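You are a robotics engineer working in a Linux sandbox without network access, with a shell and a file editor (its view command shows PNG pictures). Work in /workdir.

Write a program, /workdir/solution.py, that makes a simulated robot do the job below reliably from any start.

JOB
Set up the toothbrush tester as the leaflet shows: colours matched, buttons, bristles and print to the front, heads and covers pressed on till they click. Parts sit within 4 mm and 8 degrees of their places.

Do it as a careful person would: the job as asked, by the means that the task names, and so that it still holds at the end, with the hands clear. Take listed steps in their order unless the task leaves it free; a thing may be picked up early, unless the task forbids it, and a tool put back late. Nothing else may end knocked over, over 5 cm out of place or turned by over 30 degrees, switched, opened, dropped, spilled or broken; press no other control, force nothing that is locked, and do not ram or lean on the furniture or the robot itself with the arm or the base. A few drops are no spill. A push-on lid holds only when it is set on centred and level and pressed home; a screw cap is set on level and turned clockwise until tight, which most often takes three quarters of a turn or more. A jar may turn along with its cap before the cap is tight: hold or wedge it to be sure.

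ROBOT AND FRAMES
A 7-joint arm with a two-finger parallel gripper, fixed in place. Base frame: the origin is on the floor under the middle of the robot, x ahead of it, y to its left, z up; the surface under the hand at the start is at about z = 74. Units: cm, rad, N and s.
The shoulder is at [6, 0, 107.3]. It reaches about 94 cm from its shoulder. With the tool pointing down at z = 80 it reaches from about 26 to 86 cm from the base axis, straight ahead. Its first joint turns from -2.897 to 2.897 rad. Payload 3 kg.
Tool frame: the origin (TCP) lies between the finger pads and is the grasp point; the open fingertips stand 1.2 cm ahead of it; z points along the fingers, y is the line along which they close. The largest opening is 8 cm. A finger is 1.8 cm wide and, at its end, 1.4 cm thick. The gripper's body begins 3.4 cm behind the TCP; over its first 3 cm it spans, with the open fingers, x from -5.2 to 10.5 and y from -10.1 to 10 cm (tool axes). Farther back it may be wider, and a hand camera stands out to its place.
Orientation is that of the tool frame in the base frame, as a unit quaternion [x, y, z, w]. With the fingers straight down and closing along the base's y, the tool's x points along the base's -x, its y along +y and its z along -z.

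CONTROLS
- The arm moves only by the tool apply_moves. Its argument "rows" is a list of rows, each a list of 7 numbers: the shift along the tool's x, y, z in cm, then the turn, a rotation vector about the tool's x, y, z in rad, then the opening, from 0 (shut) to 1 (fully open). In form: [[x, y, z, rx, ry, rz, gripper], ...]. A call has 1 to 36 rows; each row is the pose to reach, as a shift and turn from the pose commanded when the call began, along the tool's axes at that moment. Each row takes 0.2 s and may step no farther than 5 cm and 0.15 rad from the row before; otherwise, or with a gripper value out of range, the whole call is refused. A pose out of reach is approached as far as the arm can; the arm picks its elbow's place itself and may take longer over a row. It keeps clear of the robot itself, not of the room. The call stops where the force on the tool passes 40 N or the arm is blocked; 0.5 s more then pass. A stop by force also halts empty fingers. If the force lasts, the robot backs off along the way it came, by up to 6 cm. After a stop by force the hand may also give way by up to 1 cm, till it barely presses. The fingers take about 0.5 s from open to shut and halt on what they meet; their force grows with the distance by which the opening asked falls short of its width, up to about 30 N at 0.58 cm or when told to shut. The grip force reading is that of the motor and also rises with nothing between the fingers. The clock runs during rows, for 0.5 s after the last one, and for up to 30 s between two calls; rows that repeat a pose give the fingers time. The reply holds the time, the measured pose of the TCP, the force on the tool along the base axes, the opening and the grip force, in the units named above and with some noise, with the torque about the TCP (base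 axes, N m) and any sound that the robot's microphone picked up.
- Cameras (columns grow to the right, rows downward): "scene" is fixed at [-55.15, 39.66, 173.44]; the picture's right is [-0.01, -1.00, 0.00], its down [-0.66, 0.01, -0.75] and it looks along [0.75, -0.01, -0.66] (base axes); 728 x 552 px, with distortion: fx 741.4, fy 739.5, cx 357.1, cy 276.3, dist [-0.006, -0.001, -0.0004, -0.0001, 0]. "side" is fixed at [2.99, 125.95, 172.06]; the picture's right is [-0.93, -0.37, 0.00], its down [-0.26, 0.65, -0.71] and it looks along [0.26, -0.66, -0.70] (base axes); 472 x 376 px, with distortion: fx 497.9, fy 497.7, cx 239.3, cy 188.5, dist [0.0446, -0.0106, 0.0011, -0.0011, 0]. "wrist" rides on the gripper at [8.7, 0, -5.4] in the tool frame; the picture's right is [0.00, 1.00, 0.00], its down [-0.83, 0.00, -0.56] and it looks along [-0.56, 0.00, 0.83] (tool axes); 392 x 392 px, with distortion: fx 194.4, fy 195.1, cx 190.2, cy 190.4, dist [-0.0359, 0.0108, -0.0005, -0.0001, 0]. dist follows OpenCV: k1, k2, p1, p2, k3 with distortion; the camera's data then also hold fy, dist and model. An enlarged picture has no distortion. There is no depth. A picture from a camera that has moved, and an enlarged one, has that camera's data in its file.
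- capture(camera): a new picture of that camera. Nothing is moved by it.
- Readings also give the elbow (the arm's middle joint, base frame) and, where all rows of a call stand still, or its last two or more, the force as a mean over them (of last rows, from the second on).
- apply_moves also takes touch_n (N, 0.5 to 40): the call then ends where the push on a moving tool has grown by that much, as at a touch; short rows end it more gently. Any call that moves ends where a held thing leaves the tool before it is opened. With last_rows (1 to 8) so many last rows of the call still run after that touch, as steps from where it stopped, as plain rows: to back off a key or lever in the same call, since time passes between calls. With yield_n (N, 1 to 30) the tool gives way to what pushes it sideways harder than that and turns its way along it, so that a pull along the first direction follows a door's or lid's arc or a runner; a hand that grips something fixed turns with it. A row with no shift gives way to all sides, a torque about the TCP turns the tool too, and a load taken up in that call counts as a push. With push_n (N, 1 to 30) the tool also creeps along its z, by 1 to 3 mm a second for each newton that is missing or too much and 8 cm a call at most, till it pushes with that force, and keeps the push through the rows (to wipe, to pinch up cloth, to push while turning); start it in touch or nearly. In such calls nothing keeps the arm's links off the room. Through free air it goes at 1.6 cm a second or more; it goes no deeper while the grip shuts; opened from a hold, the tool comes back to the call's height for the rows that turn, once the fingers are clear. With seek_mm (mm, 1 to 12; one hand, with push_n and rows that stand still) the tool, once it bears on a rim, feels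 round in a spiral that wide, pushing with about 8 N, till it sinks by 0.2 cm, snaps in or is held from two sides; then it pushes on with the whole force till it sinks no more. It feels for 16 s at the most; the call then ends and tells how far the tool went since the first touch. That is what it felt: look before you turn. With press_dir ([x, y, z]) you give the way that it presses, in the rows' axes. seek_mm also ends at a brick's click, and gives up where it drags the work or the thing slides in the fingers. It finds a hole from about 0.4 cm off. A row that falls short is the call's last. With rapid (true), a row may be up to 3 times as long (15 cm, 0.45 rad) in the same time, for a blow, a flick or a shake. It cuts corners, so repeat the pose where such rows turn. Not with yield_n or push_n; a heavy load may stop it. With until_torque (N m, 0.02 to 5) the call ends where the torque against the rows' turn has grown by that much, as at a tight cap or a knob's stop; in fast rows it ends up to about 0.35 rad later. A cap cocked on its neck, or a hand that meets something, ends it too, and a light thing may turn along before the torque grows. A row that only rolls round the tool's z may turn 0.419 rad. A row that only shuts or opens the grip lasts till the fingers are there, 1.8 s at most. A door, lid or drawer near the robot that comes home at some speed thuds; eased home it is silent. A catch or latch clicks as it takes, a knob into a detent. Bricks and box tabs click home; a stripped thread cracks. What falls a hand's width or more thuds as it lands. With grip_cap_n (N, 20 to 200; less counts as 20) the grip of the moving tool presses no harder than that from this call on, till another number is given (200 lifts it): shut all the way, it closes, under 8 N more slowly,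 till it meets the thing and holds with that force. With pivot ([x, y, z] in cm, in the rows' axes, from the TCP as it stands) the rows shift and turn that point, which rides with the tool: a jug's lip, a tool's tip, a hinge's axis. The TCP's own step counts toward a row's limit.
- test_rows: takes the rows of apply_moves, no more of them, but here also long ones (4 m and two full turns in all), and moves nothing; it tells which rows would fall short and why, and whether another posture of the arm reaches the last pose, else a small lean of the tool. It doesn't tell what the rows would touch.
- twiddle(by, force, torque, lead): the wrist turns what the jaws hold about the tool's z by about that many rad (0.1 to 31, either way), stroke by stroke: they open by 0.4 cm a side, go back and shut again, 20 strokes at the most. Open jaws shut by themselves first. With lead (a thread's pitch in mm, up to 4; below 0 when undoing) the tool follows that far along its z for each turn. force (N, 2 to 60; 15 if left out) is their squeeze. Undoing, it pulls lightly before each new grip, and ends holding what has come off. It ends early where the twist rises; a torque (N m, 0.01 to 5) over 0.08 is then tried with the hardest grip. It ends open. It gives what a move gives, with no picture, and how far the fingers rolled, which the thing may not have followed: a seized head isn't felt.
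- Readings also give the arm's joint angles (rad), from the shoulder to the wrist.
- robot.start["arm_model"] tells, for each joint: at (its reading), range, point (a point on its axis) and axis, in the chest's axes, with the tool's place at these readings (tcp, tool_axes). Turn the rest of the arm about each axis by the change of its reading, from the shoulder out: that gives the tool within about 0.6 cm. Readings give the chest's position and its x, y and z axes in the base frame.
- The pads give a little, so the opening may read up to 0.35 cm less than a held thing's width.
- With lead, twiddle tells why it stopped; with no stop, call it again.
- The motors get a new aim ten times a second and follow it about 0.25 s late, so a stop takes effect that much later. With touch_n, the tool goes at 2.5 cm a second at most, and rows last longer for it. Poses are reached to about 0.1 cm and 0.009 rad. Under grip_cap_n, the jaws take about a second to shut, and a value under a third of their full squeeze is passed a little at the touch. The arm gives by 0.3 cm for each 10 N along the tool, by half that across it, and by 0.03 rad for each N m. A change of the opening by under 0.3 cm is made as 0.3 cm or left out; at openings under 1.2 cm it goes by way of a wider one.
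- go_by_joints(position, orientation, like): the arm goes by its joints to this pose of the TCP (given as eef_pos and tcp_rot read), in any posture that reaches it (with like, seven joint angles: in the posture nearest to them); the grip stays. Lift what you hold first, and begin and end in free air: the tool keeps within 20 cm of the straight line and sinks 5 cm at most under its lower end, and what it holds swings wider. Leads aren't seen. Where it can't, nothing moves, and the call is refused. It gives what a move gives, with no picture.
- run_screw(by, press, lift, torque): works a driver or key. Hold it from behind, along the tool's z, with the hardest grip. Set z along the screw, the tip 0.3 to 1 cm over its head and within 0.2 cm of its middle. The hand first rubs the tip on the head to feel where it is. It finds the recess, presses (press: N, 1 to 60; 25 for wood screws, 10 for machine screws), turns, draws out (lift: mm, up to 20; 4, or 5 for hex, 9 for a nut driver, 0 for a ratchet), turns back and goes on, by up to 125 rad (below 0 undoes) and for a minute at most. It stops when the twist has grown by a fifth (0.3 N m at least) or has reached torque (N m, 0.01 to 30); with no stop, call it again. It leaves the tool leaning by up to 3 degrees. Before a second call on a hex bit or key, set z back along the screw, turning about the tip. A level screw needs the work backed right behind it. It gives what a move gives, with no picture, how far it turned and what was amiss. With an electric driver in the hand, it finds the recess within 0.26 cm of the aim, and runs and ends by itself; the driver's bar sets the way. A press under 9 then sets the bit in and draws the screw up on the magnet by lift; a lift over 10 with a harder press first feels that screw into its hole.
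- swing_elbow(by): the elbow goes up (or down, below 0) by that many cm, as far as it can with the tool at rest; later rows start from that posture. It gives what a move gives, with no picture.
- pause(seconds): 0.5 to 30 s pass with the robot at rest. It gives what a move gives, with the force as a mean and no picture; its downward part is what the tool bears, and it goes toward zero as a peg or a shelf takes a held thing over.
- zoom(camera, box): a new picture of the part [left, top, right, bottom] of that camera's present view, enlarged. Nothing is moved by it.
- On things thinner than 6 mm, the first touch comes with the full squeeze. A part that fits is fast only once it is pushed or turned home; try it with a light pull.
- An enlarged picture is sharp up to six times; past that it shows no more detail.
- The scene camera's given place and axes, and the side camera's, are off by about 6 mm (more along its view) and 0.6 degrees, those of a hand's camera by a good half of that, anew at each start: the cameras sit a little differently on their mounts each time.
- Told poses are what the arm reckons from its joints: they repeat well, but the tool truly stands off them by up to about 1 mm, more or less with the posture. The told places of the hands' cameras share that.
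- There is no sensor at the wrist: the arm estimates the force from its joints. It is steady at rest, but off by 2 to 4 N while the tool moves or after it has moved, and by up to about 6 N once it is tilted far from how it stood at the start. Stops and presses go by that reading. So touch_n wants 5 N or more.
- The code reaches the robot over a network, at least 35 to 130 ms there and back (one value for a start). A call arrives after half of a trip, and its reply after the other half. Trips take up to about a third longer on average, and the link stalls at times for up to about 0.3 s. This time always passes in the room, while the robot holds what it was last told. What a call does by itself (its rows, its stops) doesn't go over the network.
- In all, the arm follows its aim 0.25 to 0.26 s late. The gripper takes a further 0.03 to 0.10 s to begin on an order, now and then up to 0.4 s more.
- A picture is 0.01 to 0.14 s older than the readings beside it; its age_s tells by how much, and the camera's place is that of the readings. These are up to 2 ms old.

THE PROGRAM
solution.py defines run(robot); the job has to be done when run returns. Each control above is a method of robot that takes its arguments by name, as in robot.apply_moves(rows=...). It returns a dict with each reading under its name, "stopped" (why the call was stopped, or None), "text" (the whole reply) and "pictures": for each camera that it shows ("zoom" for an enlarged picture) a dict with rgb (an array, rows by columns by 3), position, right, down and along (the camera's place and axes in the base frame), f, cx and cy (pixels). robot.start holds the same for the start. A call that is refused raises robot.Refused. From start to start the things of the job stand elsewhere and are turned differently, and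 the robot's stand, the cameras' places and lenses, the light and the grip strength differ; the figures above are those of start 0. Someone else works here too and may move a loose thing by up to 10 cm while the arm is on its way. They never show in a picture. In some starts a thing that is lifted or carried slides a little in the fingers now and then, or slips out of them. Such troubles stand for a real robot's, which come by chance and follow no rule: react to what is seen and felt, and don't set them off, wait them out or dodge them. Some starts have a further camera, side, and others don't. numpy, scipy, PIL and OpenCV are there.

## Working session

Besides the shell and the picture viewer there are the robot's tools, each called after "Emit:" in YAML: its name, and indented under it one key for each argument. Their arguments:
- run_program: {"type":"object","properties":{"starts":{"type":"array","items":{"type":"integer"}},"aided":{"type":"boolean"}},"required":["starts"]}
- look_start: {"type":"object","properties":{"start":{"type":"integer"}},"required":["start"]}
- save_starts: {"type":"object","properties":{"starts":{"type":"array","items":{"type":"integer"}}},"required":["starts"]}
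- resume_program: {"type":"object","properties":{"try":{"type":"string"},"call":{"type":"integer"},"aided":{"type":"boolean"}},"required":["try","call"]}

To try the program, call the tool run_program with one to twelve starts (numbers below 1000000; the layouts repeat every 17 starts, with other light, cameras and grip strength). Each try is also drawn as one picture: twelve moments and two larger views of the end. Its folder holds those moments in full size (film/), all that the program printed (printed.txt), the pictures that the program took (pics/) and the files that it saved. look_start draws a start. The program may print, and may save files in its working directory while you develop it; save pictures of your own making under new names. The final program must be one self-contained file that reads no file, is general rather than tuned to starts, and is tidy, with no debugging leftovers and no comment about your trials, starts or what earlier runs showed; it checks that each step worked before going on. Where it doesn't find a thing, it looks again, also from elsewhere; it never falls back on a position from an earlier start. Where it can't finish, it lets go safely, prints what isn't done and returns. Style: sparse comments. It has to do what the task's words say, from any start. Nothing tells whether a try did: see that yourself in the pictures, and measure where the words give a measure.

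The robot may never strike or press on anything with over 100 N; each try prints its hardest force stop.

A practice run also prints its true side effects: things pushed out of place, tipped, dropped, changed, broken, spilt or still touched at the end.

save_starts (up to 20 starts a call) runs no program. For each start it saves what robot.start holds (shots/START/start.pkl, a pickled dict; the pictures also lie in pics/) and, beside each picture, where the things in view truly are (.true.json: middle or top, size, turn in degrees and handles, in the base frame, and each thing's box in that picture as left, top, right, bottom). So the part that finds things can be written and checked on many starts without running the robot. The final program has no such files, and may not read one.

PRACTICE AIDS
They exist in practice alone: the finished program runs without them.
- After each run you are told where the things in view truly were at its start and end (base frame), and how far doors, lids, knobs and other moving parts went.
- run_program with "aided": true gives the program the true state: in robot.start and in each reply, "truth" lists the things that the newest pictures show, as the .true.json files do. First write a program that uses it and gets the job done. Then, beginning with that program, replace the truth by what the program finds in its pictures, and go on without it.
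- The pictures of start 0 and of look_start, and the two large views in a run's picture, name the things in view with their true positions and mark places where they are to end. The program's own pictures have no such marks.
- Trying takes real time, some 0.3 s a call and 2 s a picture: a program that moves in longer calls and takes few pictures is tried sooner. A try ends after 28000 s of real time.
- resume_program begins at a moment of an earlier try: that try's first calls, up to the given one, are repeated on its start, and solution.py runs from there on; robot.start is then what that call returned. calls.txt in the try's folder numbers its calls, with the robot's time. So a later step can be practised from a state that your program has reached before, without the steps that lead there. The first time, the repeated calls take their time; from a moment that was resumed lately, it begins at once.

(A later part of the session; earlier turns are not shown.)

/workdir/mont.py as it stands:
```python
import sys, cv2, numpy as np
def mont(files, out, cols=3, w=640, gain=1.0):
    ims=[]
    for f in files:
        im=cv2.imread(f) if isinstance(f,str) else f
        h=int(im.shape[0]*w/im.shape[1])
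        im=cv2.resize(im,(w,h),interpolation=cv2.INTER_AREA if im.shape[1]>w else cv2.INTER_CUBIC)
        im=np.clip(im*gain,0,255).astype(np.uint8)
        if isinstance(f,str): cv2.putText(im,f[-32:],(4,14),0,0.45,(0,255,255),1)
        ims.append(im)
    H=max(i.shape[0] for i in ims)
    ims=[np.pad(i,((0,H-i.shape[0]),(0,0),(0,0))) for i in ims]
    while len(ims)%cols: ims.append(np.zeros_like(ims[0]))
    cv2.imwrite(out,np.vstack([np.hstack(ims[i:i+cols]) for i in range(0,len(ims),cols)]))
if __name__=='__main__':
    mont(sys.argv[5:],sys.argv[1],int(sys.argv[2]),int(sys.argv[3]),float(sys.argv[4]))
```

```bash
cd /workdir; cat src/5_arm.py src/6_eye.py src/7_plan.py
```

```text
# ---------------------------------------------------------------- the arm

class Arm:
    """Moves the tool, keeps track of where it is and was told to be, and models the arm's reach."""

    def __init__(self, robot):
        self.robot = robot
        self.sounds = []
        self.read(robot.start)
        self.aim = self.at.copy()
        self.width = min(self.opening, 8.0)
        model = robot.start["arm_model"]
        chest = pose(robot.start["chest position"], np.array(robot.start["chest axes"]).T)
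        self.zero, self.limits = np.array(model["at"]), np.array(model["range"])
        self.pivots = apply(chest, model["point"])
        self.axes = np.array([unit(chest[:3, :3] @ axis) for axis in model["axis"]])
        self.tool = chest @ pose(model["tcp"], Rotation.from_matrix(np.array(model["tool_axes"]).T).as_matrix())

    def read(self, reply):
        self.at = pose(reply["eef_pos"], Rotation.from_quat(reply["tcp_rot"]).as_matrix())
        self.joints = np.array(reply["joint angles"])
        self.opening, self.force = reply["opening"], np.array(reply["force"])
        if reply.get("heard"):
            self.sounds.append(str(reply["heard"]))
        return reply.get("stopped")

    def chain(self, q):
        T, pivots, axes = np.eye(4), np.empty((7, 3)), np.empty((7, 3))
        for i in range(7):
            pivots[i], axes[i] = apply(T, self.pivots[i]), T[:3, :3] @ self.axes[i]
            R = turn(self.axes[i] * (q[i] - self.zero[i]))
            T = T @ pose(self.pivots[i] - R @ self.pivots[i], R)
        return T @ self.tool, pivots, axes

    def bearing(self, T):
        d = T[:3, 3] - self.pivots[0]
        return np.arctan2(d[1], d[0])

    def roll(self, T):
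        """About what the last joint reads at this pose."""
        middle = self.limits[6].mean()
        return middle + wrap(self.bearing(T) + np.pi - split_twist(T)[1] - middle)

    def solve(self, T):
        """Joint angles, elbow up, that reach the pose with some room to spare; None if there are none."""
        q = np.array([self.bearing(T), 0.3, 0, 1.9, 0, 0.9, self.roll(T)])
        low, high = self.limits[:, 0] + 0.08, self.limits[:, 1] - 0.08
        low[3] = 0.56
        for _ in range(40):
            tool, pivots, axes = self.chain(q)
            error = np.r_[(T[:3, 3] - tool[:3, 3]) / 40, cv2.Rodrigues(T[:3, :3] @ tool[:3, :3].T)[0][:, 0]]
            if norm(error) < 2e-3:
                return q
            J = np.vstack([np.cross(axes, tool[:3, 3] - pivots).T / 40, axes.T]) * (1, 1, 0.4, 1, 1, 1, 1)
            step = J.T @ np.linalg.solve(J @ J.T + 2e-3 * np.eye(6), error) * (1, 1, 0.4, 1, 1, 1, 1)
            q = np.clip(q + step / max(1, norm(step) / 0.5), low, high)
        return None

    def line(self, A, B, step=4.0, ease=False):
        """Poses from A to B; the tool turns the way round that the last joint allows."""
        (swing_a, yaw_a), (swing_b, yaw_b) = split_twist(A), split_twist(B)
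        spin = wrap(yaw_b - yaw_a)
        if abs(spin) > 0.4:
            allowed = self.bearing(B) - self.bearing(A) - self.roll(B) + self.roll(A)
            spin += 2 * np.pi * np.round((allowed - spin) / (2 * np.pi))
        rows = max(norm(B[:3, 3] - A[:3, 3]) / step, (abs(spin) + norm(swing_b - swing_a)) / 0.13)
        n = max(1, int(np.ceil(rows * (1.3 if ease else 1))))
        ts = np.arange(1, n + 1) / n
        if ease:
            ts = ts - 0.28 * np.sin(2 * np.pi * ts) / (2 * np.pi)
        return [pose(A[:3, 3] + t * (B[:3, 3] - A[:3, 3]),
                     turn(swing_a + t * (swing_b - swing_a)) @ down(yaw_a + t * spin)) for t in ts]

    def follow(self, poses, **options):
        """Runs the tool through the poses; tells whether it got through without a stop."""
        for i in range(0, len(poses), 36):
            steps = [inverse(self.aim) @ T for T in poses[i:i + 36]]
            turns = [rotvec(step) for step in steps]
            for k in range(1, len(turns)):
                if norm(turns[k] - turns[k - 1]) > 3:
                    turns[k] = turns[k] - 2 * np.pi * unit(turns[k])
            rows = [[*map(float, step[:3, 3]), *map(float, w), self.width / 8] for step, w in zip(steps, turns)]
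            stopped = self.read(self.robot.apply_moves(rows=rows, **options))
            self.aim = pose(poses[i:i + 36][-1][:3, 3], turn(rotvec(poses[i:i + 36][-1])))
            if stopped:
                same_axes = norm(rotvec(inverse(self.at) @ self.aim)) < 0.015 and "measured" not in stopped
                self.aim = pose(self.at[:3, 3], (self.aim if same_axes else self.at)[:3, :3])
                return False
        return True

    def through(self, stations, step=3.6):
        """Free moves along straight lines, to rest at the last station."""
        poses = [self.aim]
        for T in stations:
            poses += self.line(poses[-1], T, step, ease=True)
        arrived = self.follow(poses[1:] + poses[-1:])
        off = inverse(self.at) @ self.aim
        if norm(off[:3, 3]) > 0.35 or norm(rotvec(off)) > 0.02:
            self.aim = self.at.copy()
        off = inverse(self.at) @ stations[-1]
        return arrived and norm(off[:3, 3]) < 0.8 and norm(rotvec(off)) < 0.04

    def shift(self, d, step=1.0, **options):
        return self.follow(self.line(self.aim, shifted(self.aim, d), step) + [shifted(self.aim, d)], **options)

    def trim(self, T, step=0.8, **options):
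        """A short move that takes the measured pose, rather than the commanded one, to T."""
        target = pose(self.aim[:3, 3] + T[:3, 3] - self.at[:3, 3], T[:3, :3] @ self.at[:3, :3].T @ self.aim[:3, :3])
        return self.follow(self.line(self.aim, target, step) + [target], **options)

    def jaws(self, width, rows=3, **options):
        self.width = float(np.clip(width, 0, 8))
        self.follow([self.aim] * rows, **options)


class Eye:
    """The wrist camera."""

    def __init__(self, arm):
        self.arm = arm
        self.mount = CAMERA.copy()
        self.lens = arm.robot.capture(camera="wrist")["pictures"]["wrist"]

    def zoom(self, frame, held=False):
        picture = self.arm.robot.zoom(camera="wrist", box=[int(v) for v in frame])["pictures"]["zoom"]
        axes = np.stack([picture["right"], picture["down"], picture["along"]], 1)
        tool = pose(self.arm.at[:3, 3], Rotation.from_matrix(axes @ CAMERA[:3, :3].T).as_matrix())
        hand = [box((-3, 2.0), (-10, 10), (-5, -3.4))] + ([] if held else finger_pieces(self.arm.opening))
        view = View(picture, tool @ self.mount, [apply(tool, piece) for piece in hand])
        view.tool = tool
        return view

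    def wide(self, load=()):
        view = self.zoom((0, 0, *self.lens["rgb"].shape[1::-1]))
        view.blind |= view.draw(load, grow=6)
        return view

    def shoot(self, points, margin=0.5, held=False):
        """An enlarged picture that just takes in these points."""
        q = apply(inverse(self.arm.at @ self.mount), points)
        depth = np.maximum(q[:, 2:], 1)
        pixels = self.lens["f"] * q[:, :2] / depth + (self.lens["cx"], self.lens["cy"])
        size = np.array(self.lens["rgb"].shape[1::-1])
        low, high = np.clip(pixels.min(0), 0, size), np.clip(pixels.max(0), 0, size)
        half = np.clip((high - low).max() / 2 + 3 + margin * self.lens["f"] / depth.mean(), size.max() / 12, size.min() / 2)
        middle = np.clip((low + high) / 2, half, size - half)
        return self.zoom((*(middle - half), *(middle + half)), held)

    def station(self, target, yaw, elevation, distance):
        """The tool pose from which the camera sees the target a little above the fingers."""
        R = down(yaw, elevation - 1.13)
        sight = np.array([np.cos(yaw) * np.cos(elevation), np.sin(yaw) * np.cos(elevation), np.sin(elevation)])
        return pose(target + distance * sight - R @ CAMERA[:3, 3], R)

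    def calibrate(self, views, plinth):
        """Finds how the camera really sits on the hand, and the plinth's pose, from views of the plinth's top."""
        start = plinth.T

        def place(x):
            for view in views:
                view.camera = view.tool @ CAMERA @ pose(x[:3], turn(x[3:6]))
            return start @ standing(*x[6:10])

        def misses(x):
            T = place(x)
            edges = [(((found - view.project(apply(T, points))) * normals).sum(1) - x[10]) * clear
                     for view, (points, normals, found, clear) in zip(views, pairs)]
            return np.concatenate(edges + [x[:3] / 0.5, x[3:6] / 0.01, x[10:] / 0.3])

        x = np.zeros(11)
        for reach in (20, 14, 9, 5, 3, 2):
            pairs = [matches(view, plinth, place(x), reach) for view in views]
            result = optimize.least_squares(misses, x, loss="cauchy", f_scale=reach / 4,
                                            x_scale=[1] * 3 + [0.03] * 3 + [1] * 3 + [0.05, 10])
            x = result.x
        plinth.T = place(x)
        self.mount = CAMERA @ pose(x[:3], turn(x[3:6]))
        return np.median(abs(result.fun[result.fun != 0]))


# ---------------------------------------------------------------- planning

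HOVER = 6.0
SYMMETRY = {"cradle": 2, "cover": 4}


@dataclass(eq=False)
class Grasp:
    T: np.ndarray       # the tool's pose in the thing's frame
    width: float
    cost: float


def grasps(points, yaws, tilts, width, cost=0.0):
    return [Grasp(pose(point, down(yaw, tilt)), width, cost + 0.05 * k)
            for k, point in enumerate(points) for yaw in yaws for tilt in tilts]


FRONT, BACK = -np.pi / 2, np.pi / 2
TILTS = (0, -0.25, 0.25, -0.5, 0.5)
GRASPS = {
    "cradle": grasps([(0, 0, 2.2), (0, 0, 2.55)], (FRONT, BACK), TILTS + (-0.8, 0.8), 4.0)
    + grasps([(0, 0, 2.2), (0, 0, 2.55)], (0, np.pi), TILTS + (-0.8, 0.8), 4.8, 0.03),
    "handle": [grasp for aside in (0, -0.5, 0.5, -1, 1, -1.57, 1.57, -2.3, 2.3, 3.14)
               for grasp in grasps([(0, 0, 12)], [FRONT + aside], TILTS, 2.35, 0.3 * abs(aside))],
    "head": [grasp for aside in (0, -0.5, 0.5, -1, 1, -1.57, 1.57, -2.3, 2.3, 3.14)
             for grasp in grasps([(0, 0, 4.9)], [FRONT + aside], TILTS, 0.9, 0.3 * abs(aside))],
    "cover": grasps([(0, 0, 1.6), (0, 0, 1.9)], (FRONT, BACK, 0, np.pi), TILTS, 1.9),
    "card": [grasp for side in (-1, 1) for way, cost in ((1, 0), (-1, 2.5)) for grasp in
             grasps([(9.0 * side, 0, 13.0)], [0 if side * way > 0 else np.pi],
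                    -way * np.array([0, 0.3, 0.6, 0.85, 0.95, 1.05, 1.2]), 0.3, cost)],
}
# Where a lying part is taken: heights along its axis, and how far above that axis.
LYING = {"cradle": ((2.45, 1.7, 1.1), (0, 0.7, 1.4)), "handle": ((11.3, 9.5), (0.1, 0.45, 0.8)),
         "head": ((4.9,), (0.4, 0.7, 0.95)), "cover": ((1.5, 1.0), (0.45, 0.8)), "card": ((), ())}


def grasps_for(part):
    """The ways to take a part as it rests."""
    R = part.T[:3, :3]
    if R[2, 2] > 0.8:
        return GRASPS[part.kind]
    if part.kind in ROUND:
        across = [(unit(np.cross(R[:, 2], Z)), 2.45 if part.kind == "handle" else 0.9)]
    else:
        across = [(R[:, k], np.ptp(part.shape.vertices[:, k])) for k in (0, 1) if abs(R[2, k]) < 0.35]
    found = []
    for axis, width in across:
        for y in (axis, -axis):
            z = -unit(Z - y * y[2])
            axes = np.c_[np.cross(y, z), y, z]
            heights, lifts = LYING[part.kind]
            found += [Grasp(inverse(part.T) @ pose(apply(part.T, height * Z) - lift * z, axes @ turn(tilt * Y)),
                            width, 0.05 * k + 0.3 * lift)
                      for k, height in enumerate(heights) for lift in lifts for tilt in np.arange(-0.45, 0.8, 0.15)]
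    return found


def hand_boxes(opening):
    """Lowest and highest (x, |y|, z) of boxes round the hand, in the tool frame. The first three are a finger."""
    h = opening / 2
    return np.array([[(-0.95, h, -1.1), (0.95, h + 1.45, 1.22)],
                     [(-1.1, h + 0.4, -2.0), (1.1, h + 2.2, -0.6)],
                     [(-1.3, h + 0.4, -3.4), (1.3, h + 2.9, -2.0)],
                     [(-3.3, -3.3, -11), (3.3, 10.3, -3.4)],
                     [(-5.3, -2.3, -9), (10.6, 2.3, -3.4)],
                     [(-5.5, -5.5, -30), (5.5, 5.5, -11)]])


def box_gap(points, low, high):
    if not len(points):
        return np.inf
    out = np.maximum(low - points, points - high)
    return (norm(np.maximum(out, 0)) + np.minimum(out.max(1), 0)).min()


class Planner:
    """Finds grasps and paths that the arm reaches and that keep clear of the things on the table."""

    def __init__(self, arm, table):
        self.arm, self.table = arm, table

    def surfaces(self, *but):
        return np.vstack([np.zeros((1, 3))] + [apply(thing.T, thing.shape.skin) for thing in self.table.known(*but)])

    def clearance(self, T, opening, surfaces, load=None):
        """The least gap from the hand, or from a load (thing, its pose in the tool frame), to these surfaces
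        and the table. The fingers count as 0.3 cm thinner."""
        local = apply(inverse(T), surfaces[norm(surfaces - T[:3, 3]) < 34])
        folded = np.c_[local[:, 0], abs(local[:, 1]), local[:, 2]]
        gaps = []
        for i, (low, high) in enumerate(hand_boxes(opening)):
            lowest = apply(T, box(*zip(low * (1, 0, 1) - high * Y, high)))[:, 2].min()
            gaps.append(min(box_gap(folded, low, high), lowest - TABLE) + 0.3 * (i < 3))
        if load:
            thing, grip = load
            corners = thing.shape.vertices
            gaps += [box_gap(apply(inverse(grip), local), corners.min(0), corners.max(0)),
                     thing.points(T @ grip)[:, 2].min() - TABLE]
        return min(gaps)

    def reachable(self, T, surfaces):
        joints = self.arm.solve(T)
        if joints is None:
            return False
        pivots = self.arm.chain(joints)[1]
        forearm = np.linspace(pivots[3], pivots[5], 8)
        return forearm[:, 2].min() > TABLE + 8 and all(norm(surfaces - point).min() > 8 for point in forearm)

    def usable(self, part, T, grasp, surfaces):
        """Whether the hand can come down on the part, were it at T, with this grasp."""
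        tool, opening = T @ grasp.T, grasp.width + 1.6
        own = apply(inverse(grasp.T), part.shape.skin)
        if min(box_gap(np.c_[own[:, 0], abs(own[:, 1]), own[:, 2]], *b) for b in hand_boxes(opening)[3:]) < 0.3:
            return False
        return (all(self.clearance(shifted(tool, rise * Z), opening, surfaces) > 0.42 for rise in (0, 1.5, 3.5, HOVER))
                and all(self.reachable(shifted(tool, rise * Z), surfaces) for rise in (0, HOVER)))

    def takes(self, part, options):
        """Those of the grasps with which the hand gets at the part where it is."""
        surfaces = self.surfaces(part)
        return [grasp for grasp in options if self.usable(part, part.T, grasp, surfaces)]

    def link(self, part, options, targets, check=None):
        """The best of the grasps that serves at one of the targets, given as (pose, cost), with that pose."""
        surfaces = self.surfaces(part)

        def lean(T, grasp):
            return angle(T[:3, :3] @ grasp.T[:3, 2], -Z)

        def cost(choice):
            grasp, target, extra = choice
            tool = target @ grasp.T
            askew = abs(wrap(split_twist(tool)[1] - self.arm.bearing(tool) - np.pi))
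            shunned = sum(norm(rotvec(inverse(grasp.T) @ T)) < 0.2 for T in part.shunned)
            return grasp.cost + extra + lean(part.T, grasp) ** 2 + lean(target, grasp) ** 2 + 0.04 * askew + 0.2 * shunned

        choices = [(grasp, target, extra) for grasp in options for target, extra in targets if lean(target, grasp) < 1.45]
        for grasp, target, _ in sorted(choices, key=cost):
            if self.usable(part, target, grasp, surfaces) and (check is None or check(grasp, target)):
                return grasp, target
        return None

    def stopovers(self, part):
        """Poses on free spots of the table, with their costs, from which the part is easier to take."""
        surfaces, plinth = self.surfaces(part), self.table.plinth.T
        spots = apply(plinth, box(np.arange(-36, 37, 3), np.arange(-21, 16, 3), (0,)))
        around = lathe((0, 4))[::4]
        spots = spots[self.table.bare((spots[:, None] + around).reshape(-1, 3)).reshape(len(spots), -1).mean(1) > 0.7]
        room = np.array([min(norm((surfaces - spot)[:, :2]).min(), 13) for spot in spots])
        merit = room - 0.25 * abs(norm(spots[:, :2]) - 52)
        chosen = []
        for k in np.argsort(-merit):
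            if room[k] > 4 and len(chosen) < 4 and all(norm(spots[k] - spot) > 8 for spot in chosen):
                chosen.append(spots[k])
        tips = [(0 * X, 0.0)]
        if part.kind in SYMMETRY:
            angles = ((0.4, 1), (1.57, 2), (1.95, 3)) if part.T[2, 2] < -0.5 else ((0.4, 1),)
            tips += [(tip * axis, cost) for tip, cost in angles for axis in (X, -X, Y, -Y)]
        found = []
        for k, spot in enumerate(chosen):
            for tip, cost in tips:
                for yaw in np.arange(12) * np.pi / 6:
                    T = part.resting(turn(yaw * Z) @ turn(tip))
                    T = shifted(T, (spot - part.middle(T)) * (1, 1, 0))
                    corners = part.shape.vertices
                    if box_gap(apply(inverse(T), surfaces), corners.min(0), corners.max(0)) > 2:
                        found.append((T, cost + 0.1 * k))
        return found

    def path(self, goal, opening, load=None):
        """Stations that lead up, across and down to the goal."""
        arm, start = self.arm, self.arm.aim
        surfaces = self.surfaces(*(load or ())[:1])
        ends = [min(1.5, self.clearance(T, opening, surfaces, load) - 0.15) for T in (start, goal)]
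        near = norm(goal[:2, 3] - start[:2, 3]) < 3
        needs = ends[0], min(ends) if near else 2.0, ends[1]
        heights = np.r_[start[2, 3], goal[2, 3], np.arange(TABLE + 8, TABLE + 60, 2.5)]
        for height in sorted(heights, key=lambda z: abs(z - start[2, 3]) + abs(z - goal[2, 3]) - 0.1 * z):
            stations = [shifted(T, (height - T[2, 3]) * Z) for T in (start, goal)] + [goal]
            legs = [arm.line(A, B, 2.0) for A, B in zip([start] + stations, stations)]
            if not near and load and min(load[0].points(T @ load[1])[:, 2].min() for T in legs[1]) < TABLE + 4.5:
                continue
            if (all(self.clearance(T, opening, surfaces, load) >= needs[k] for k in (1, 2, 0) for T in legs[k])
                    and all(self.reachable(T, surfaces) for T in legs[1][::-3] + [goal])):
                return stations
        return None
```

```bash
cd /workdir; cat src/8_job.py
```

```text
# ---------------------------------------------------------------- the job

ENTRY = {"cradle": 0.7, "handle": 1.0, "head": 1.8, "cover": 1.8, "card": 2.0}     # how deep a part goes on
CLICKING = ("head", "cover")
PLAY = {    # how far a thing that takes a part may be from where it was last seen
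    "plinth": (0.3, 0.3, 0.05, 0, 0, 0.01), "cradle": (0.1, 0.1, 0.02, 0, 0, 0.02),
    "handle": (0.2, 0.2, 0.02, 0.015, 0.015, 0.03), "head": (0.3, 0.3, 0.02, 0.01, 0.01, 0.08),
}
TRIES = 9


class Job:
    def __init__(self, robot):
        self.arm = Arm(robot)
        self.eye = Eye(self.arm)
        self.table = Table()
        self.planner = Planner(self.arm, self.table)
        self.plinth = self.table.plinth
        self.first_bearing = self.arm.bearing(self.arm.at)
        self.held = self.grip = None

    # ------------------------------------------------------------ moving

    def go(self, goal):
        """Takes the tool to a pose by a clear path; tells whether there was one."""
        stations = self.planner.path(goal, max(self.arm.opening, self.arm.width), self.held and (self.held, self.grip))
        if stations is None:
            return False
        arrived = self.arm.through(stations)
        self.check_grip()
        if not arrived:
            raise Trouble("the arm was stopped on its way")
        return True

    def check_grip(self):
        part = self.held
        if part:
            part.T = self.arm.at @ self.grip
            if self.arm.opening < 0.1:
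                self.held, part.T, part.fallen, part.refuted = None, None, True, ()
                raise Trouble(f"the {part.name} slipped out")

    def let_go(self):
        arm = self.arm
        arm.follow([shifted(arm.aim, (arm.at[2, 3] - arm.aim[2, 3]) * Z)])
        arm.jaws(arm.opening + 1.7, 4)
        self.held = None
        arm.shift(HOVER * Z, 0.8)

    def view_from(self, target, yaw, elevation, distance):
        station = self.eye.station(target, yaw, elevation, distance)
        surfaces = self.planner.surfaces(self.held)
        return self.planner.clearance(station, 8, surfaces, self.held and (self.held, self.grip)) > 2 and self.go(station)

    def views_of(self, thing, distance, margin, count):
        """Close pictures of a thing from several sides."""
        middle, views = thing.middle(), []
        for aside, elevation in ((0.7, 1.05), (-0.7, 1.05), (0, 1.45), (1.7, 1.15), (-1.7, 1.15), (0, 0.8), (3.1, 1.3)):
            yaw = np.arctan2(middle[1], middle[0]) + np.pi + aside
            if len(views) < count and any(self.view_from(middle, yaw, elevation, distance + more) for more in (0, 8, 18)):
                views.append(self.eye.shoot(thing.points(), margin))
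        return views

    # ------------------------------------------------------------ looking round

    def find_plinth(self):
        for swing in (0, 0.7, -0.7, 1.4, -1.4, 2.1, -2.1):
            bearing = np.clip(self.first_bearing + swing, -2.2, 2.2)
            middle = np.array([55 * np.cos(bearing), 55 * np.sin(bearing), TABLE])
            if self.view_from(middle, bearing + np.pi, 1.35, 46):
                if self.table.seek([self.eye.wide()], self.plinth, middle, 45):
                    return
        raise Trouble("the plinth was not found")

    def overview(self, wider=False):
        """Wide pictures of the table round the plinth."""
        T, front = self.plinth.T, yaw_of(self.plinth.T) + FRONT
        spots = [((-36, 0, 0), 1.33, 44), ((-14, 0, 0), 1.33, 42), ((0, 29, 13), 0.75, 52), ((10, 0, 0), 1.33, 42),
                 ((30, 0, 0), 1.33, 44)]
        if wider:
            spots = [((u, v, 0), 1.2, 45) for u, v in ((48, -5), (25, 18), (0, 12), (-25, 18), (-50, 5), (0, -12))]
        views = []
        for target, elevation, distance in spots:
            if any(self.view_from(apply(T, target), front, elevation, distance + more) for more in (0, 7)):
                views.append(self.eye.wide(self.held.pieces() if self.held else ()))
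        return views

    def calibrate(self, wide):
        top, front = apply(self.plinth.T, 3 * Z), yaw_of(self.plinth.T) + FRONT
        views = []
        for aside, elevation, distance in ((0, 1.5, 27), (-1.5, 1.35, 30), (1.4, 1.35, 30), (0.8, 1.0, 29),
                                           (-0.7, 1.1, 36), (0, 0.85, 28)):
            if self.view_from(top, front + aside, elevation, distance):
                views.append(self.eye.shoot(self.plinth.points(), 1.0))
        if len(views) < 4 or self.eye.calibrate(views + wide, self.plinth) > 0.6:
            raise Trouble("the camera could not be calibrated")
        if not any(self.table.read_labels(view) for view in views[::-1]):
            raise Trouble("the labels could not be read")

    def prepare(self):
        self.arm.through([shifted(self.arm.at, max(0, TABLE + 40 - self.arm.at[2, 3]) * Z)])
        self.find_plinth()
        views = self.overview()
        self.table.seek(views, self.table.leaflet, self.plinth.T[:3, 3], 60)
        self.calibrate(views)
        self.take_stock(views)

    def take_stock(self, views):
        if self.table.take_stock(views, self.held):
            self.table.take_stock(views + self.overview(wider=True), self.held)

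    def survey(self):
        """Looks anew where everything is."""
        self.arm.through([shifted(self.arm.at, 3 * Z)])
        self.check_grip()
        if not self.held:
            self.arm.width = 8
        views, before = self.overview(), self.plinth.T
        self.table.follow(views, self.plinth, before[:3, 3], 14)
        for part in self.table.parts:
            if part.done:
                part.T = self.plinth.T @ inverse(before) @ part.T
        self.take_stock(views)

    # ------------------------------------------------------------ looking closely

    def sight(self, thing, slack, reach, starts=None):
        """Measures a thing's pose anew in an enlarged picture; tells whether it was where it should be."""
        view = self.eye.shoot(thing.points(), reach)
        found = best_fit([view], thing, starts or [thing.T], slack, reach, self.table.known())
        if found.share > 0.5:
            thing.T = found.T
        return found.share > 0.5

    def sight_held(self):
        """Measures how the part sits between the fingers."""
        self.check_grip()
        part, tool = self.held, self.arm.at
        for far in (False, True, False):
            view = self.eye.shoot(part.points(), 4 if far else 0.8, held=True)
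            found = fit_held(view, part, tool, self.grip, self.arm.opening, self.table.known(), far)
            if found.share > 0.55:
                part.T, self.grip = found.T, inverse(tool) @ found.T
            if found.share > 0.7 and not far:
                break
        return found.share > 0.55

    def refute(self, part):
        part.refuted += (part.middle(),) * (part.fallen or len(part.refuted) % 2)
        raise Trouble(f"the {part.name} is not where it seemed to be")

    def examine(self, part):
        """Finds out how a fallen part lies."""
        views = self.views_of(part, 17 + 0.6 * np.ptp(part.shape.vertices), 3, 3)
        if len(views) < 2 or not self.table.settle(views, part):
            self.refute(part)

    def examine_card(self, card):
        """Measures the card from its face, and tells its front by the dark band at the foot of the print."""
        views = self.views_of(card, 28, 1.5, 2)
        found = fit(views, card, card.T, (1, 1, 0.05, 0.01, 0.01, 0.1), 1.0, self.table.known())
        if found.share < 0.5:
            self.refute(card)
        card.T = found.T
        view = max(views, key=lambda view: abs(unit(apply(inverse(card.T), view.camera[:3, 3]))[1]))
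        foot, middle = (np.median(view.sample(view.project(apply(card.T, box(np.arange(-8, 9), (0,), (z,)))))[..., 0])
                        for z in (3.0, 7.0))
        if (foot < 0.6 * middle) != (apply(inverse(card.T), view.camera[:3, 3])[1] < 0):
            card.T = card.T @ standing(0, 0, 0, np.pi)

    # ------------------------------------------------------------ taking parts

    def goal(self, part):
        yaw = yaw_of(part.base.T if part.kind == "cover" else self.plinth.T)
        return standing(*apply(part.base.T, part.seat), yaw)

    def goals(self, part):
        count = SYMMETRY.get(part.kind, 1)
        return [(self.goal(part) @ standing(0, 0, 0, 2 * np.pi * k / count), 0.0) for k in range(count)]

    def second_grasp(self, card, grasp, T):
        """A grasp that serves for mounting the card, to which the fingers can slide while it stands at T."""
        surfaces = self.planner.surfaces(card)
        options = [other for other in GRASPS["card"] if other.T[:3, 1] @ grasp.T[:3, 1] > 0]
        return self.planner.link(card, options, self.goals(card),
                                 lambda other, _: self.planner.usable(card, T, other, surfaces))

    def route(self, part, options):
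        """Chooses a grasp and where to bring the part with it: to its place, or else to a stopover."""
        check = (lambda grasp, T: self.second_grasp(part, grasp, T)) if part.kind == "card" else None
        choice = (self.planner.link(part, options, self.goals(part))
                  or self.planner.link(part, options, self.planner.stopovers(part), check))
        if choice is None:
            raise Trouble(f"there is no way to bring the {part.name} to its place")
        return choice

    def take(self, part):
        arm = self.arm
        if part.T is None:
            raise Trouble(f"the {part.name} was not found")
        if part.fallen:
            self.examine(part)
        elif part.kind == "card":
            self.examine_card(part)
        for _ in range(3):
            grasp, _ = self.route(part, self.planner.takes(part, grasps_for(part)))
            arm.width = min(grasp.width + 2.0, 8)
            believed, shunned = part.T, part.shunned
            part.shunned += (grasp.T,)
            if not self.go(shifted(part.T @ grasp.T, HOVER * Z)):
                raise Trouble(f"there is no way to the {part.name}")
            part.shunned = shunned
            measured = part.fallen or part.kind == "card"
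            if not self.sight(part, (0.3, 0.3, 0, 0, 0, 0.02) if measured else FLAT, 0.6,
                              None if measured else likenesses(part, part.T)):
                self.refute(part)
            change = inverse(believed) @ part.T
            if norm(change[:3, 3]) < 0.6 and norm(rotvec(change)) < 0.2:
                break
        part.shunned += (grasp.T,)
        tool = part.T @ grasp.T
        arm.trim(shifted(tool, (HOVER - 0.5) * Z))
        if not arm.trim(tool, 0.5, touch_n=9):
            arm.shift(HOVER * Z)
            raise Trouble(f"the hand met something at the {part.name}")
        arm.jaws(0, 5)
        if arm.opening < 0.1 or abs(arm.opening - grasp.width) > 0.55:
            arm.jaws(grasp.width + 2.0)
            arm.shift(HOVER * Z)
            raise Trouble(f"the fingers did not close on the {part.name}")
        part.shunned = shunned
        self.held, self.grip = part, inverse(grasp.T)
        arm.shift(HOVER * Z, 0.8)

    def deliver(self, part):
        if not self.sight_held():
            targets = self.planner.stopovers(part)
            choice = self.planner.link(part, [Grasp(inverse(self.grip), self.arm.opening, 0)], targets)
            if choice and part.kind != "card":
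                return self.set_down(part, choice[1])
        grasp, target = self.route(part, [Grasp(inverse(self.grip), self.arm.opening, 0)])
        if norm(target[:3, 3] - self.goal(part)[:3, 3]) > 0.01:
            self.set_down(part, target)
        elif part.kind == "card":
            self.mount_card(part)
        else:
            self.mount(part, inverse(self.goal(part)) @ target)

    def set_down(self, part, T):
        """Stands the part on the table, to take it anew."""
        arm = self.arm
        if not self.go(shifted(T, HOVER * Z) @ inverse(self.grip)):
            raise Trouble(f"there is no way to set the {part.name} down")
        self.sight_held()
        arm.trim(shifted(T, 2 * Z) @ inverse(self.grip))
        arm.trim(shifted(T, -1.0 * Z) @ inverse(self.grip), 0.15, touch_n=7)
        self.check_grip()
        if part.kind == "card":
            return self.regrip(part, T)
        self.let_go()
        part.fallen = True

    def regrip(self, card, T):
        """Slides the loosened fingers along the standing card to a grasp that serves for mounting."""
        arm = self.arm
        choice = self.second_grasp(card, Grasp(inverse(self.grip), 0.3, 0), T)
        if choice:
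            arm.jaws(0.9, 6)
            arm.trim(T @ choice[0].T, 0.5)
            arm.jaws(0, 5)
            self.grip = inverse(choice[0].T)
        arm.shift(HOVER * Z, 0.8)

    # ------------------------------------------------------------ mounting parts

    def aim(self, part):
        self.sight_held()
        if not self.sight(part.base, PLAY[part.base.kind], 0.5):
            raise Trouble(f"the {part.base.name} is not where it was")

    def short_of(self, part):
        return (self.arm.at @ self.grip)[2, 3] - self.goal(part)[2, 3]

    def feel(self):
        """Lets the tool feel round for the opening under the part."""
        way = [float(v) for v in -self.arm.aim[2, :3]]
        self.arm.follow([self.arm.aim] * 3, push_n=10, seek_mm=4, press_dir=way)
        self.check_grip()

    def push(self, limit, home):
        """Pushes down in small steps, up to a force; tells whether the part went home."""
        for _ in range(14):
            if home() or self.arm.force[2] > limit:
                break
            self.arm.shift(-0.2 * Z, 0.07)
        return home()

    def clicked(self):
        return any("snap" in sound or "click" in sound for sound in self.arm.sounds)

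    def mount(self, part, twist):
        arm, entry, clicks = self.arm, ENTRY[part.kind], part.kind in CLICKING

        def tool(rise):
            return shifted(self.goal(part) @ twist, rise * Z) @ inverse(self.grip)

        def entered():
            return self.short_of(part) < (1.1 if clicks else 0.3)

        if not self.go(tool(HOVER)):
            raise Trouble(f"there is no way to bring the {part.name}")
        self.aim(part)
        for attempt in range(4):
            arm.trim(tool(entry + 1.2))
            self.aim(part)
            arm.trim(tool(entry + 0.35), 0.4)
            arm.sounds.clear()
            if arm.trim(tool(-0.4), 0.12, touch_n=11) or not entered():
                self.sight_held()
            if not entered() and (attempt or not clicks):
                self.feel()
            if entered():
                break
            arm.shift((entry + 1.2 - self.short_of(part)) * Z, 0.3)
        else:
            raise Trouble(f"the {part.name} did not go on")
        home = self.push(33, self.clicked) if clicks else self.push(14, lambda: self.short_of(part) < 0.2)
        self.let_go()
        part.T = self.goal(part)
        if clicks and not home:
            self.press_top(part)
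        self.confirm(part)

    def press_top(self, part):
        """Presses a head or cover home with the shut fingertips."""
        arm = self.arm
        top = apply(part.T, part.shape.vertices[:, 2].max() * Z) + 1.2 * Z
        arm.jaws(0)
        if self.go(pose(top + 3 * Z, down(yaw_of(self.plinth.T) + FRONT))):
            arm.shift(-3.3 * Z, 0.15, touch_n=8)
            self.push(35, self.clicked)
            arm.shift(HOVER * Z, 0.8)
        if not self.clicked():
            print(f"no click was heard from the {part.name}")

    def mount_card(self, card):
        """Dips the corner under the hand into the slot, draws it to the slot's end and swings the rest in."""
        arm, depth = self.arm, ENTRY["card"]
        side = np.sign(inverse(self.grip)[0, 3])

        def tool(lean, inset, dip):
            mouth = pose(((10 - inset) * side, 0, depth), turn(lean * side * Y))
            return self.goal(card) @ mouth @ pose((-10 * side, 0, -dip)) @ inverse(self.grip)

        def dipped():
            return apply(self.goal(card), depth * Z)[2] - apply(arm.at @ self.grip, 10 * side * X)[2]

        if not self.go(tool(0.13, 0.7, -4)):
            raise Trouble("there is no way to bring the card")
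        self.aim(card)
        for _ in range(4):
            arm.trim(tool(0.13, 0.7, -1.0))
            self.aim(card)
            arm.trim(tool(0.13, 0.7, -0.4), 0.4)
            arm.trim(tool(0.13, 0.7, 0.9), 0.1, touch_n=6)
            if dipped() < 0.6:
                self.feel()
            if dipped() > 0.6:
                break
        else:
            arm.shift(3 * Z, 0.4)
            raise Trouble("the card did not find the slot")
        beside = (arm.at[:3, 3] - tool(0.13, 0.7, 0.9)[:3, 3]) @ self.goal(card)[:3, 1] * self.goal(card)[:3, 1]
        stations = [tool(0.13, 0.7, 0.9), tool(0.13, -0.15, 0.9)] + [tool(lean, -0.15, 0.9) for lean in (0.08, 0.04, 0)]
        for T in stations:
            arm.trim(shifted(T, beside), 0.15)
        arm.trim(shifted(tool(0, -0.05, depth + 0.3), beside), 0.12, touch_n=7)
        self.check_grip()
        self.let_go()
        card.T = self.goal(card)
        self.confirm(card)

    def confirm(self, part):
        """Checks in a picture that the part sits in its place."""
        goal = part.T = self.goal(part)
        slack = (0.3, 0.3, 0.1, 0.01, 0.01, 0.05)
        seen = part.kind != "card" and self.sight(part, slack, 0.4)
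        if not seen:
            views = self.views_of(part, 17 + 0.6 * np.ptp(part.shape.vertices), 1, 2)
            found = fit(views, part, goal, (0.5, 0.5, 0.5, 0.05, 0.05, 0.1), 0.8, self.table.known())
            seen, part.T = found.share > 0.5, found.T
        off = inverse(goal) @ part.T
        part.done = seen and norm(off[:3, 3]) < 0.35 and norm(rotvec(off)) < 0.12
        if not seen:
            part.T, part.fallen = None, True
        if not part.done:
            raise Trouble(f"the {part.name} does not sit in its place")

    # ------------------------------------------------------------ the whole

    def persist(self, step, recover=None):
        """Repeats a step until it tells that it is done."""
        for _ in range(TRIES):
            try:
                if step():
                    return
            except Trouble as trouble:
                print(f"{trouble}; looking again")
                try:
                    recover and recover()
                except Trouble as trouble:
                    print(trouble)
        raise Trouble("giving up")

    def advance(self, part):
        if not self.held:
            self.take(part)
        self.deliver(part)
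        return part.done

    def work(self):
        self.persist(lambda: self.prepare() or True)
        for part in self.table.parts:
            self.persist(lambda: self.advance(part), self.survey)


def run(robot):
    Job(robot).work()
```

```bash
cd /workdir; cat dev.py ld.py lg.sh mk.sh; cat ts.py
```

```text
# ---- development harness
import sys, pickle, traceback, time as _time
_run=run
def _tt(tr):
    KIND={'brush cradle':('cradle','white'),'back card':('card','sky'),'tester plinth':('plinth','blue'),'leaflet':('leaflet','white')}
    out=[]
    for t in tr:
        n=t['name']; w=n.split(); kind,ink=KIND.get(n) or ((n,'grey') if 'holder' in n else (w[-1],w[0])); out.append((kind,ink,t))
    return out
def run(robot):
    global fit
    sys.stdout=open('out.txt','w',buffering=1); np.set_printoptions(precision=2,suppress=True,linewidth=200)
    S=dict(truth=[],n=0,t=0,views=[],fits=[],last={})
    class R:
        start=robot.start; Refused=robot.Refused
        def __getattr__(self,name):
            f=getattr(robot,name)
            def g(**k):
                r=f(**k); S['n']+=1; S['t']=r.get('time_s',S['t'])
                if r.get('truth'):
                    S['truth']=_tt(r['truth'])
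                    for kind,ink,t in S['truth']:
                        if kind=='cradle': continue
                        o=S['last'].get(t['name']); S['last'][t['name']]=t
                        if o and 'job' in S and not (S['job'].held and (S['job'].held.kind,S['job'].held.ink)==(kind,ink)) and norm(np.array(o['centre'])-t['centre'])>0.8: print(f"   !! {t['name']} {o['centre']} {o['yaw']} -> {t['centre']} {t['yaw']} tilt {t['tilt']}")
                if name=='apply_moves' and (r['stopped'] or r.get('heard')): print(f"   [{S['n']}] {({a:b for a,b in k.items() if a!='rows'})} z {r['eef_pos'][2]} F {r['force']} op {r['opening']} {str(r['stopped'])[8:].split(';')[0].replace('the force on the tool changed by as much as was asked','TOUCH')} {r.get('heard','')}")
                return r
            return g
    z0=Eye.zoom
    def zoom(self,*a,**k):
        v=z0(self,*a,**k); v.id=len(S['views']); v.truth=S['truth']; v.call=S['n']
        S['views'].append(dict(rgb=v.rgb.astype(np.uint8),f=v.f,cx=v.centre[0],cy=v.centre[1],tool=v.tool,at=self.arm.at.copy(),camera=v.camera,opening=self.arm.opening,truth=S['truth'],call=S['n'])); return v
    Eye.zoom=zoom
    f0=fit
    def fit(views,thing,T,slack,reach,others=(),frame=None):
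        r=f0(views,thing,T,slack,reach,others,frame)
        S['fits'].append(dict(views=[v.id for v in views],kind=thing.kind,ink=thing.ink,T0=T,T=r.T,share=r.share,slack=slack,reach=reach,frame=frame,others=[(o.kind,o.ink,o.T) for o in others if o is not thing and o.kind!='fingers']))
        return r
    def err(thing,T=None):
        T=thing.T if T is None else T
        if T is None: return 'None'
        c=[t for k,i,t in S['truth'] if (k,i)==(thing.kind,thing.ink)]
        m=apply(T,(thing.shape.vertices.min(0)+thing.shape.vertices.max(0))/2)
        if not c: return f'{m}'
        t=min(c,key=lambda t:norm(t['centre']-m)); per={'cradle':np.pi,'cover':np.pi/2}.get(thing.kind,2*np.pi)
        return f"err {m-t['centre']} yaw {np.degrees(wrap(yaw_of(T)-np.radians(t['yaw']),per)):.1f} tilt {np.degrees(angle(T[:3,2],Z)):.1f}/{t['tilt']}"
    def bad(thing):
        c=[t for k,i,t in S['truth'] if (k,i)==(thing.kind,thing.ink)]
        return c and min(norm((t['centre']-thing.middle())[:2]) for t in c)>0.6
    def trace(cls,name,after=None,before=None):
        f=getattr(cls,name)
        def g(self,*a,**k):
            if before: print(before(self,*a))
            n=len(S['fits']); r=f(self,*a,**k)
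            if after: print(after(self,r,*a),'share %.2f v%s'%(max([x['share'] for x in S['fits'][n:]]),S['fits'][-1]['views'][-1]) if len(S['fits'])>n else '')
            return r
        setattr(cls,name,g)
    trace(Table,'take_stock',lambda s,r,*a:'  stock '+'; '.join(f'{t.name} {err(t)}' for t in [*s.holders.values(),*s.parts] if not t.done and (t.T is None or bad(t))))
    trace(Job,'sight',lambda s,r,t,*a:f'  sight {t.name} {r} {err(t)}')
    trace(Job,'sight_held',lambda s,r:f"  held {r} op {s.arm.opening} slip {(s.grip@S['grip0'])[:3,3]} {np.degrees(rotvec(s.grip@S['grip0']))} {err(s.held)}")
    def took(s,r,p):
        S['grip0']=g=inverse(s.grip); return f'  grasp {g[:3,3]} yaw {np.degrees(split_twist(g)[1]):.0f} lean {angle(g[:3,2],-Z):.2f} opening {s.arm.opening}'
    trace(Job,'take',took,lambda s,p:f"TAKE {p.name} call {S['n']} t {S['t']}")
    for nm in ('mount','mount_card','set_down','regrip','press_top'): trace(Job,nm,None,lambda s,p,*a,nm=nm:f"{nm.upper()} {p.name} call {S['n']} t {S['t']}")
    trace(Job,'push',lambda s,r,*a:f'  push {r} F {s.arm.force} short {s.short_of(s.held) if s.held else 0:.2f}')
    trace(Job,'examine',lambda s,r,p:f'  examined {err(p)} up {p.T[2,:3]}')
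    trace(Job,'examine_card',lambda s,r,p:f'  examined {err(p)}')
    trace(Job,'confirm',lambda s,r,p:f'  CONFIRMED {p.name} {err(p)}')
    trace(Eye,'calibrate',lambda s,r,*a:f'  calibrate {r:.2f} {s.mount[:3,3]-CAMERA[:3,3]} {np.degrees(rotvec(inverse(CAMERA)@s.mount))} {err(a[1])}')
    i0=Job.__init__
    def init(self,r): S['job']=self; i0(self,r)
    Job.__init__=init
    try: (globals().get('experiment') or _run)(R())
    except Exception: traceback.print_exc(file=sys.stdout)
    if 'job' not in S: sys.stdout.close(); sys.stdout=sys.__stdout__; print(open('out.txt').read()); return
    j=S['job']; print('END calls',S['n'],'t',S['t'],'done',sum(p.done for p in j.table.parts))
    pickle.dump((S['views'],S['fits'],j.eye.mount),open('log.pkl','wb'))
    sys.stdout.close(); sys.stdout=sys.__stdout__
import glob, pickle, json
exec(''.join(open(f).read() for f in sorted(glob.glob('/workdir/src/[1-8]*.py'))))
from mont import mont
np.set_printoptions(precision=3,suppress=True,linewidth=200)
def mkview(p,tool,cam,opening=8):
    v=View(p,cam,[apply(tool,q) for q in finger_pieces(opening)+[box((-3, 2.0), (-10, 10), (-5, -3.4))]]); v.tool=tool; return v
def load(d):
    out,T,mount=pickle.load(open(d+'/log.pkl','rb'))
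    return [(n,mkview(p,tool,cam)) for n,p,tool,cam in out],T,mount
def bgr(v,gain=1.4): return np.clip(v.rgb[:,:,::-1]*gain,0,255).astype(np.uint8).copy()
def truth(s):
    T={}
    for f in glob.glob(f'/workdir/shots/{s%17}/pics/*.true.json'):
        for t in json.load(open(f))['things']: T[(t['name'],tuple(t['centre']))]=t
    return list(T.values())

import os
KIND={'brush cradle':('cradle','white'),'back card':('card','sky'),'tester plinth':('plinth','blue'),'leaflet':('leaflet','white')}
def tthings(tr):
    out=[]
    for t in tr:
        n=t['name']; w=n.split()
        kind,ink=KIND.get(n) or ((n,'grey') if 'holder' in n else (w[-1],w[0]))
        T=standing(*t['centre'][:2],t['foot_top_z'][0],np.radians(t['yaw']))
        if kind=='head': T=T@pose((0,0.09,0))
        if kind=='leaflet': T=T@pose((0,-9.65,0))
        if not any(o.kind==kind and o.ink==ink and norm(o.T[:3,3]-T[:3,3])<0.5 for o in out): out.append(Thing(kind,ink,T))
    return out
def runtruth(d):
    s=int(d.split('start')[-1]); tr=truth(s)
    if os.path.exists(d+'/truth.pkl'): tr=pickle.load(open(d+'/truth.pkl','rb'))+tr
    return tthings(tr)
RUNS=['runs/009_start8']+[f'runs/010_start{s}' for s in (1,3,6,9,11,12,13,14)]
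def overlay(im,v,th,T=None,col=(0,255,255),k=1):
    T=th.T if T is None else T
    for p,n,ink in outline(v,th,T,step=3):
        for q in v.project(apply(T,p)): cv2.circle(im,(int((q[0]+.5)*k),int((q[1]+.5)*k)),0,col,-1)

def load2(d):
    V,F,mount=pickle.load(open(d+'/log.pkl','rb')); out=[]
    for i,p in enumerate(V):
        v=mkview(p,p['tool'],p['tool']@mount,p['opening']); v.truth=p['truth']; v.at=p['at']; v.id=i; v.call=p['call']; v.opening=p['opening']; out.append(v)
    return out,F,mount
def others_of(f): return [Thing(k,i,T) for k,i,T in f['others']]
def show(v,th,T,others=(),k=1,crop=False,gain=1.3,reach=2.5):
    im=bgr(v,gain); sc=in_front(v,th,T,others); p,n,found,clear=matches(v,th,T,reach,sc); px=v.project(apply(T,p)); o=np.zeros(2)
    if crop:
        q=v.project(th.points(T)); c=(q.min(0)+q.max(0))/2; h=int(np.ptp(q,axis=0).max()/2+8); o=(c-h).astype(int)
        im=cv2.warpAffine(im,np.float32([[1,0,-o[0]],[0,1,-o[1]]]),(2*h,2*h)); k=392/(2*h)
    im=cv2.resize(im,None,fx=k,fy=k,interpolation=cv2.INTER_CUBIC); s=v.scale(th.middle(T))
    for q,f,nn,c in zip(px,found,n,clear):
        ok=c>.3 and abs((f-q)@nn)<1+.012*s
        cv2.circle(im,tuple(((q-o+.5)*k).astype(int)),1,(0,255,255) if ok else (0,0,255),-1)
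    cv2.putText(im,f'v{v.id}',(3,12),0,.4,(0,255,0),1)
    return im
def lastfit(F,vid,kind=None):
    c=[f for f in F if f['views']==[vid] and kind in (None,f['kind'])]; return max(c,key=lambda f:f['share'])
def heldview(v):
    v.blind=v.draw([apply(v.tool,box((-3, 2.0), (-10, 10), (-5, -3.4)))],grow=2+int(v.f/150)); return v
def fingers(v): return Thing("fingers", "grey", v.at, shape=Shape([(p, None) for p in finger_pieces(v.opening)]))
def vtruth(V,kind,ink=None):
    for v in V:
        for k,i,t in v.truth:
            if k==kind and ink in (None,i): return tthings([t])[0]
# short log of a run
for d in runs/$1*; do echo "== $d"; grep -v "^  sight.*True\|^  held True\|^  short\|^  grasp\|^  stock  \|TOUCH\|snap$\|^  push True\|^MOUNT \|^TAKE\|^  CONFIRMED\|^  calibrate" $d/out.txt | cut -c1-${2:-170} | head -${3:-25}; done
cd /workdir; cat src/*.py dev.py $1 > solution.py; python -m pyflakes solution.py 2>/dev/null | grep -v "redefinition\|imported but"; python -c "import ast;ast.parse(open('/workdir/solution.py').read())"
from ld import *
import time,sys
def sets():
    for d in RUNS:
        L,T,m=load(d); yield d,[v for n,v in L if n in('first',)],[v for n,v in L if n in('survey','leaf')],T,runtruth(d)
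    for d in ['runs/011_start0','runs/012_start8']+sys.argv[1:]:
        V,F,m=load2(d); th=tthings([t for v in V[:12] for k,i,t in v.truth]); T=[t for t in th if t.kind=='plinth'][0].T
        n=[i for i,v in enumerate(V) if v.f>200][0]
        yield d,V[:1],V[n-5:n],T,th
S0=search; sc=[0]
def search(*a):
    r=S0(*a); sc.append(r[1]); a[1].score=r[1]; return r
import ld; ld.search=search; Thing.score=-1
for d,V0,V,T,th in sets():
    t0=time.time(); tb=Table(); tb.seek(V0,tb.plinth,T[:3,3]+(5,-7,0),45); o=[f'plinth {sc[-1]:.2f}/{norm(tb.plinth.T[:2,3]-T[:2,3]):.1f}' if tb.plinth.T is not None else 'NOPLINTH']; tb.plinth.T=T
    miss=tb.take_stock(V)
    for t in [tb.leaflet,*tb.holders.values(),*tb.parts]:
        cc=[x for x in th if x.kind==t.kind and x.ink==t.ink]
        if t.T is None: o.append(f'**{t.name} NONE {t.score:.2f}**'); continue
        if not cc: continue
        c=min(cc,key=lambda x:norm(x.T[:2,3]-t.T[:2,3])); e=norm(c.T[:2,3]-t.T[:2,3]); y=np.degrees(wrap(yaw_of(t.T)-yaw_of(c.T),{'cradle':np.pi,'cover':np.pi/2}.get(t.kind,2*np.pi)))
        o.append(f'{t.ink[0]}{t.kind[:3]}:{t.score:.2f}'+(f'**{e:.1f}**' if e>.45 else '')+(f'({y:.0f}d)' if abs(y)>6 else ''))
    print(d[-7:],f'{time.time()-t0:.0f}s',*o)
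```

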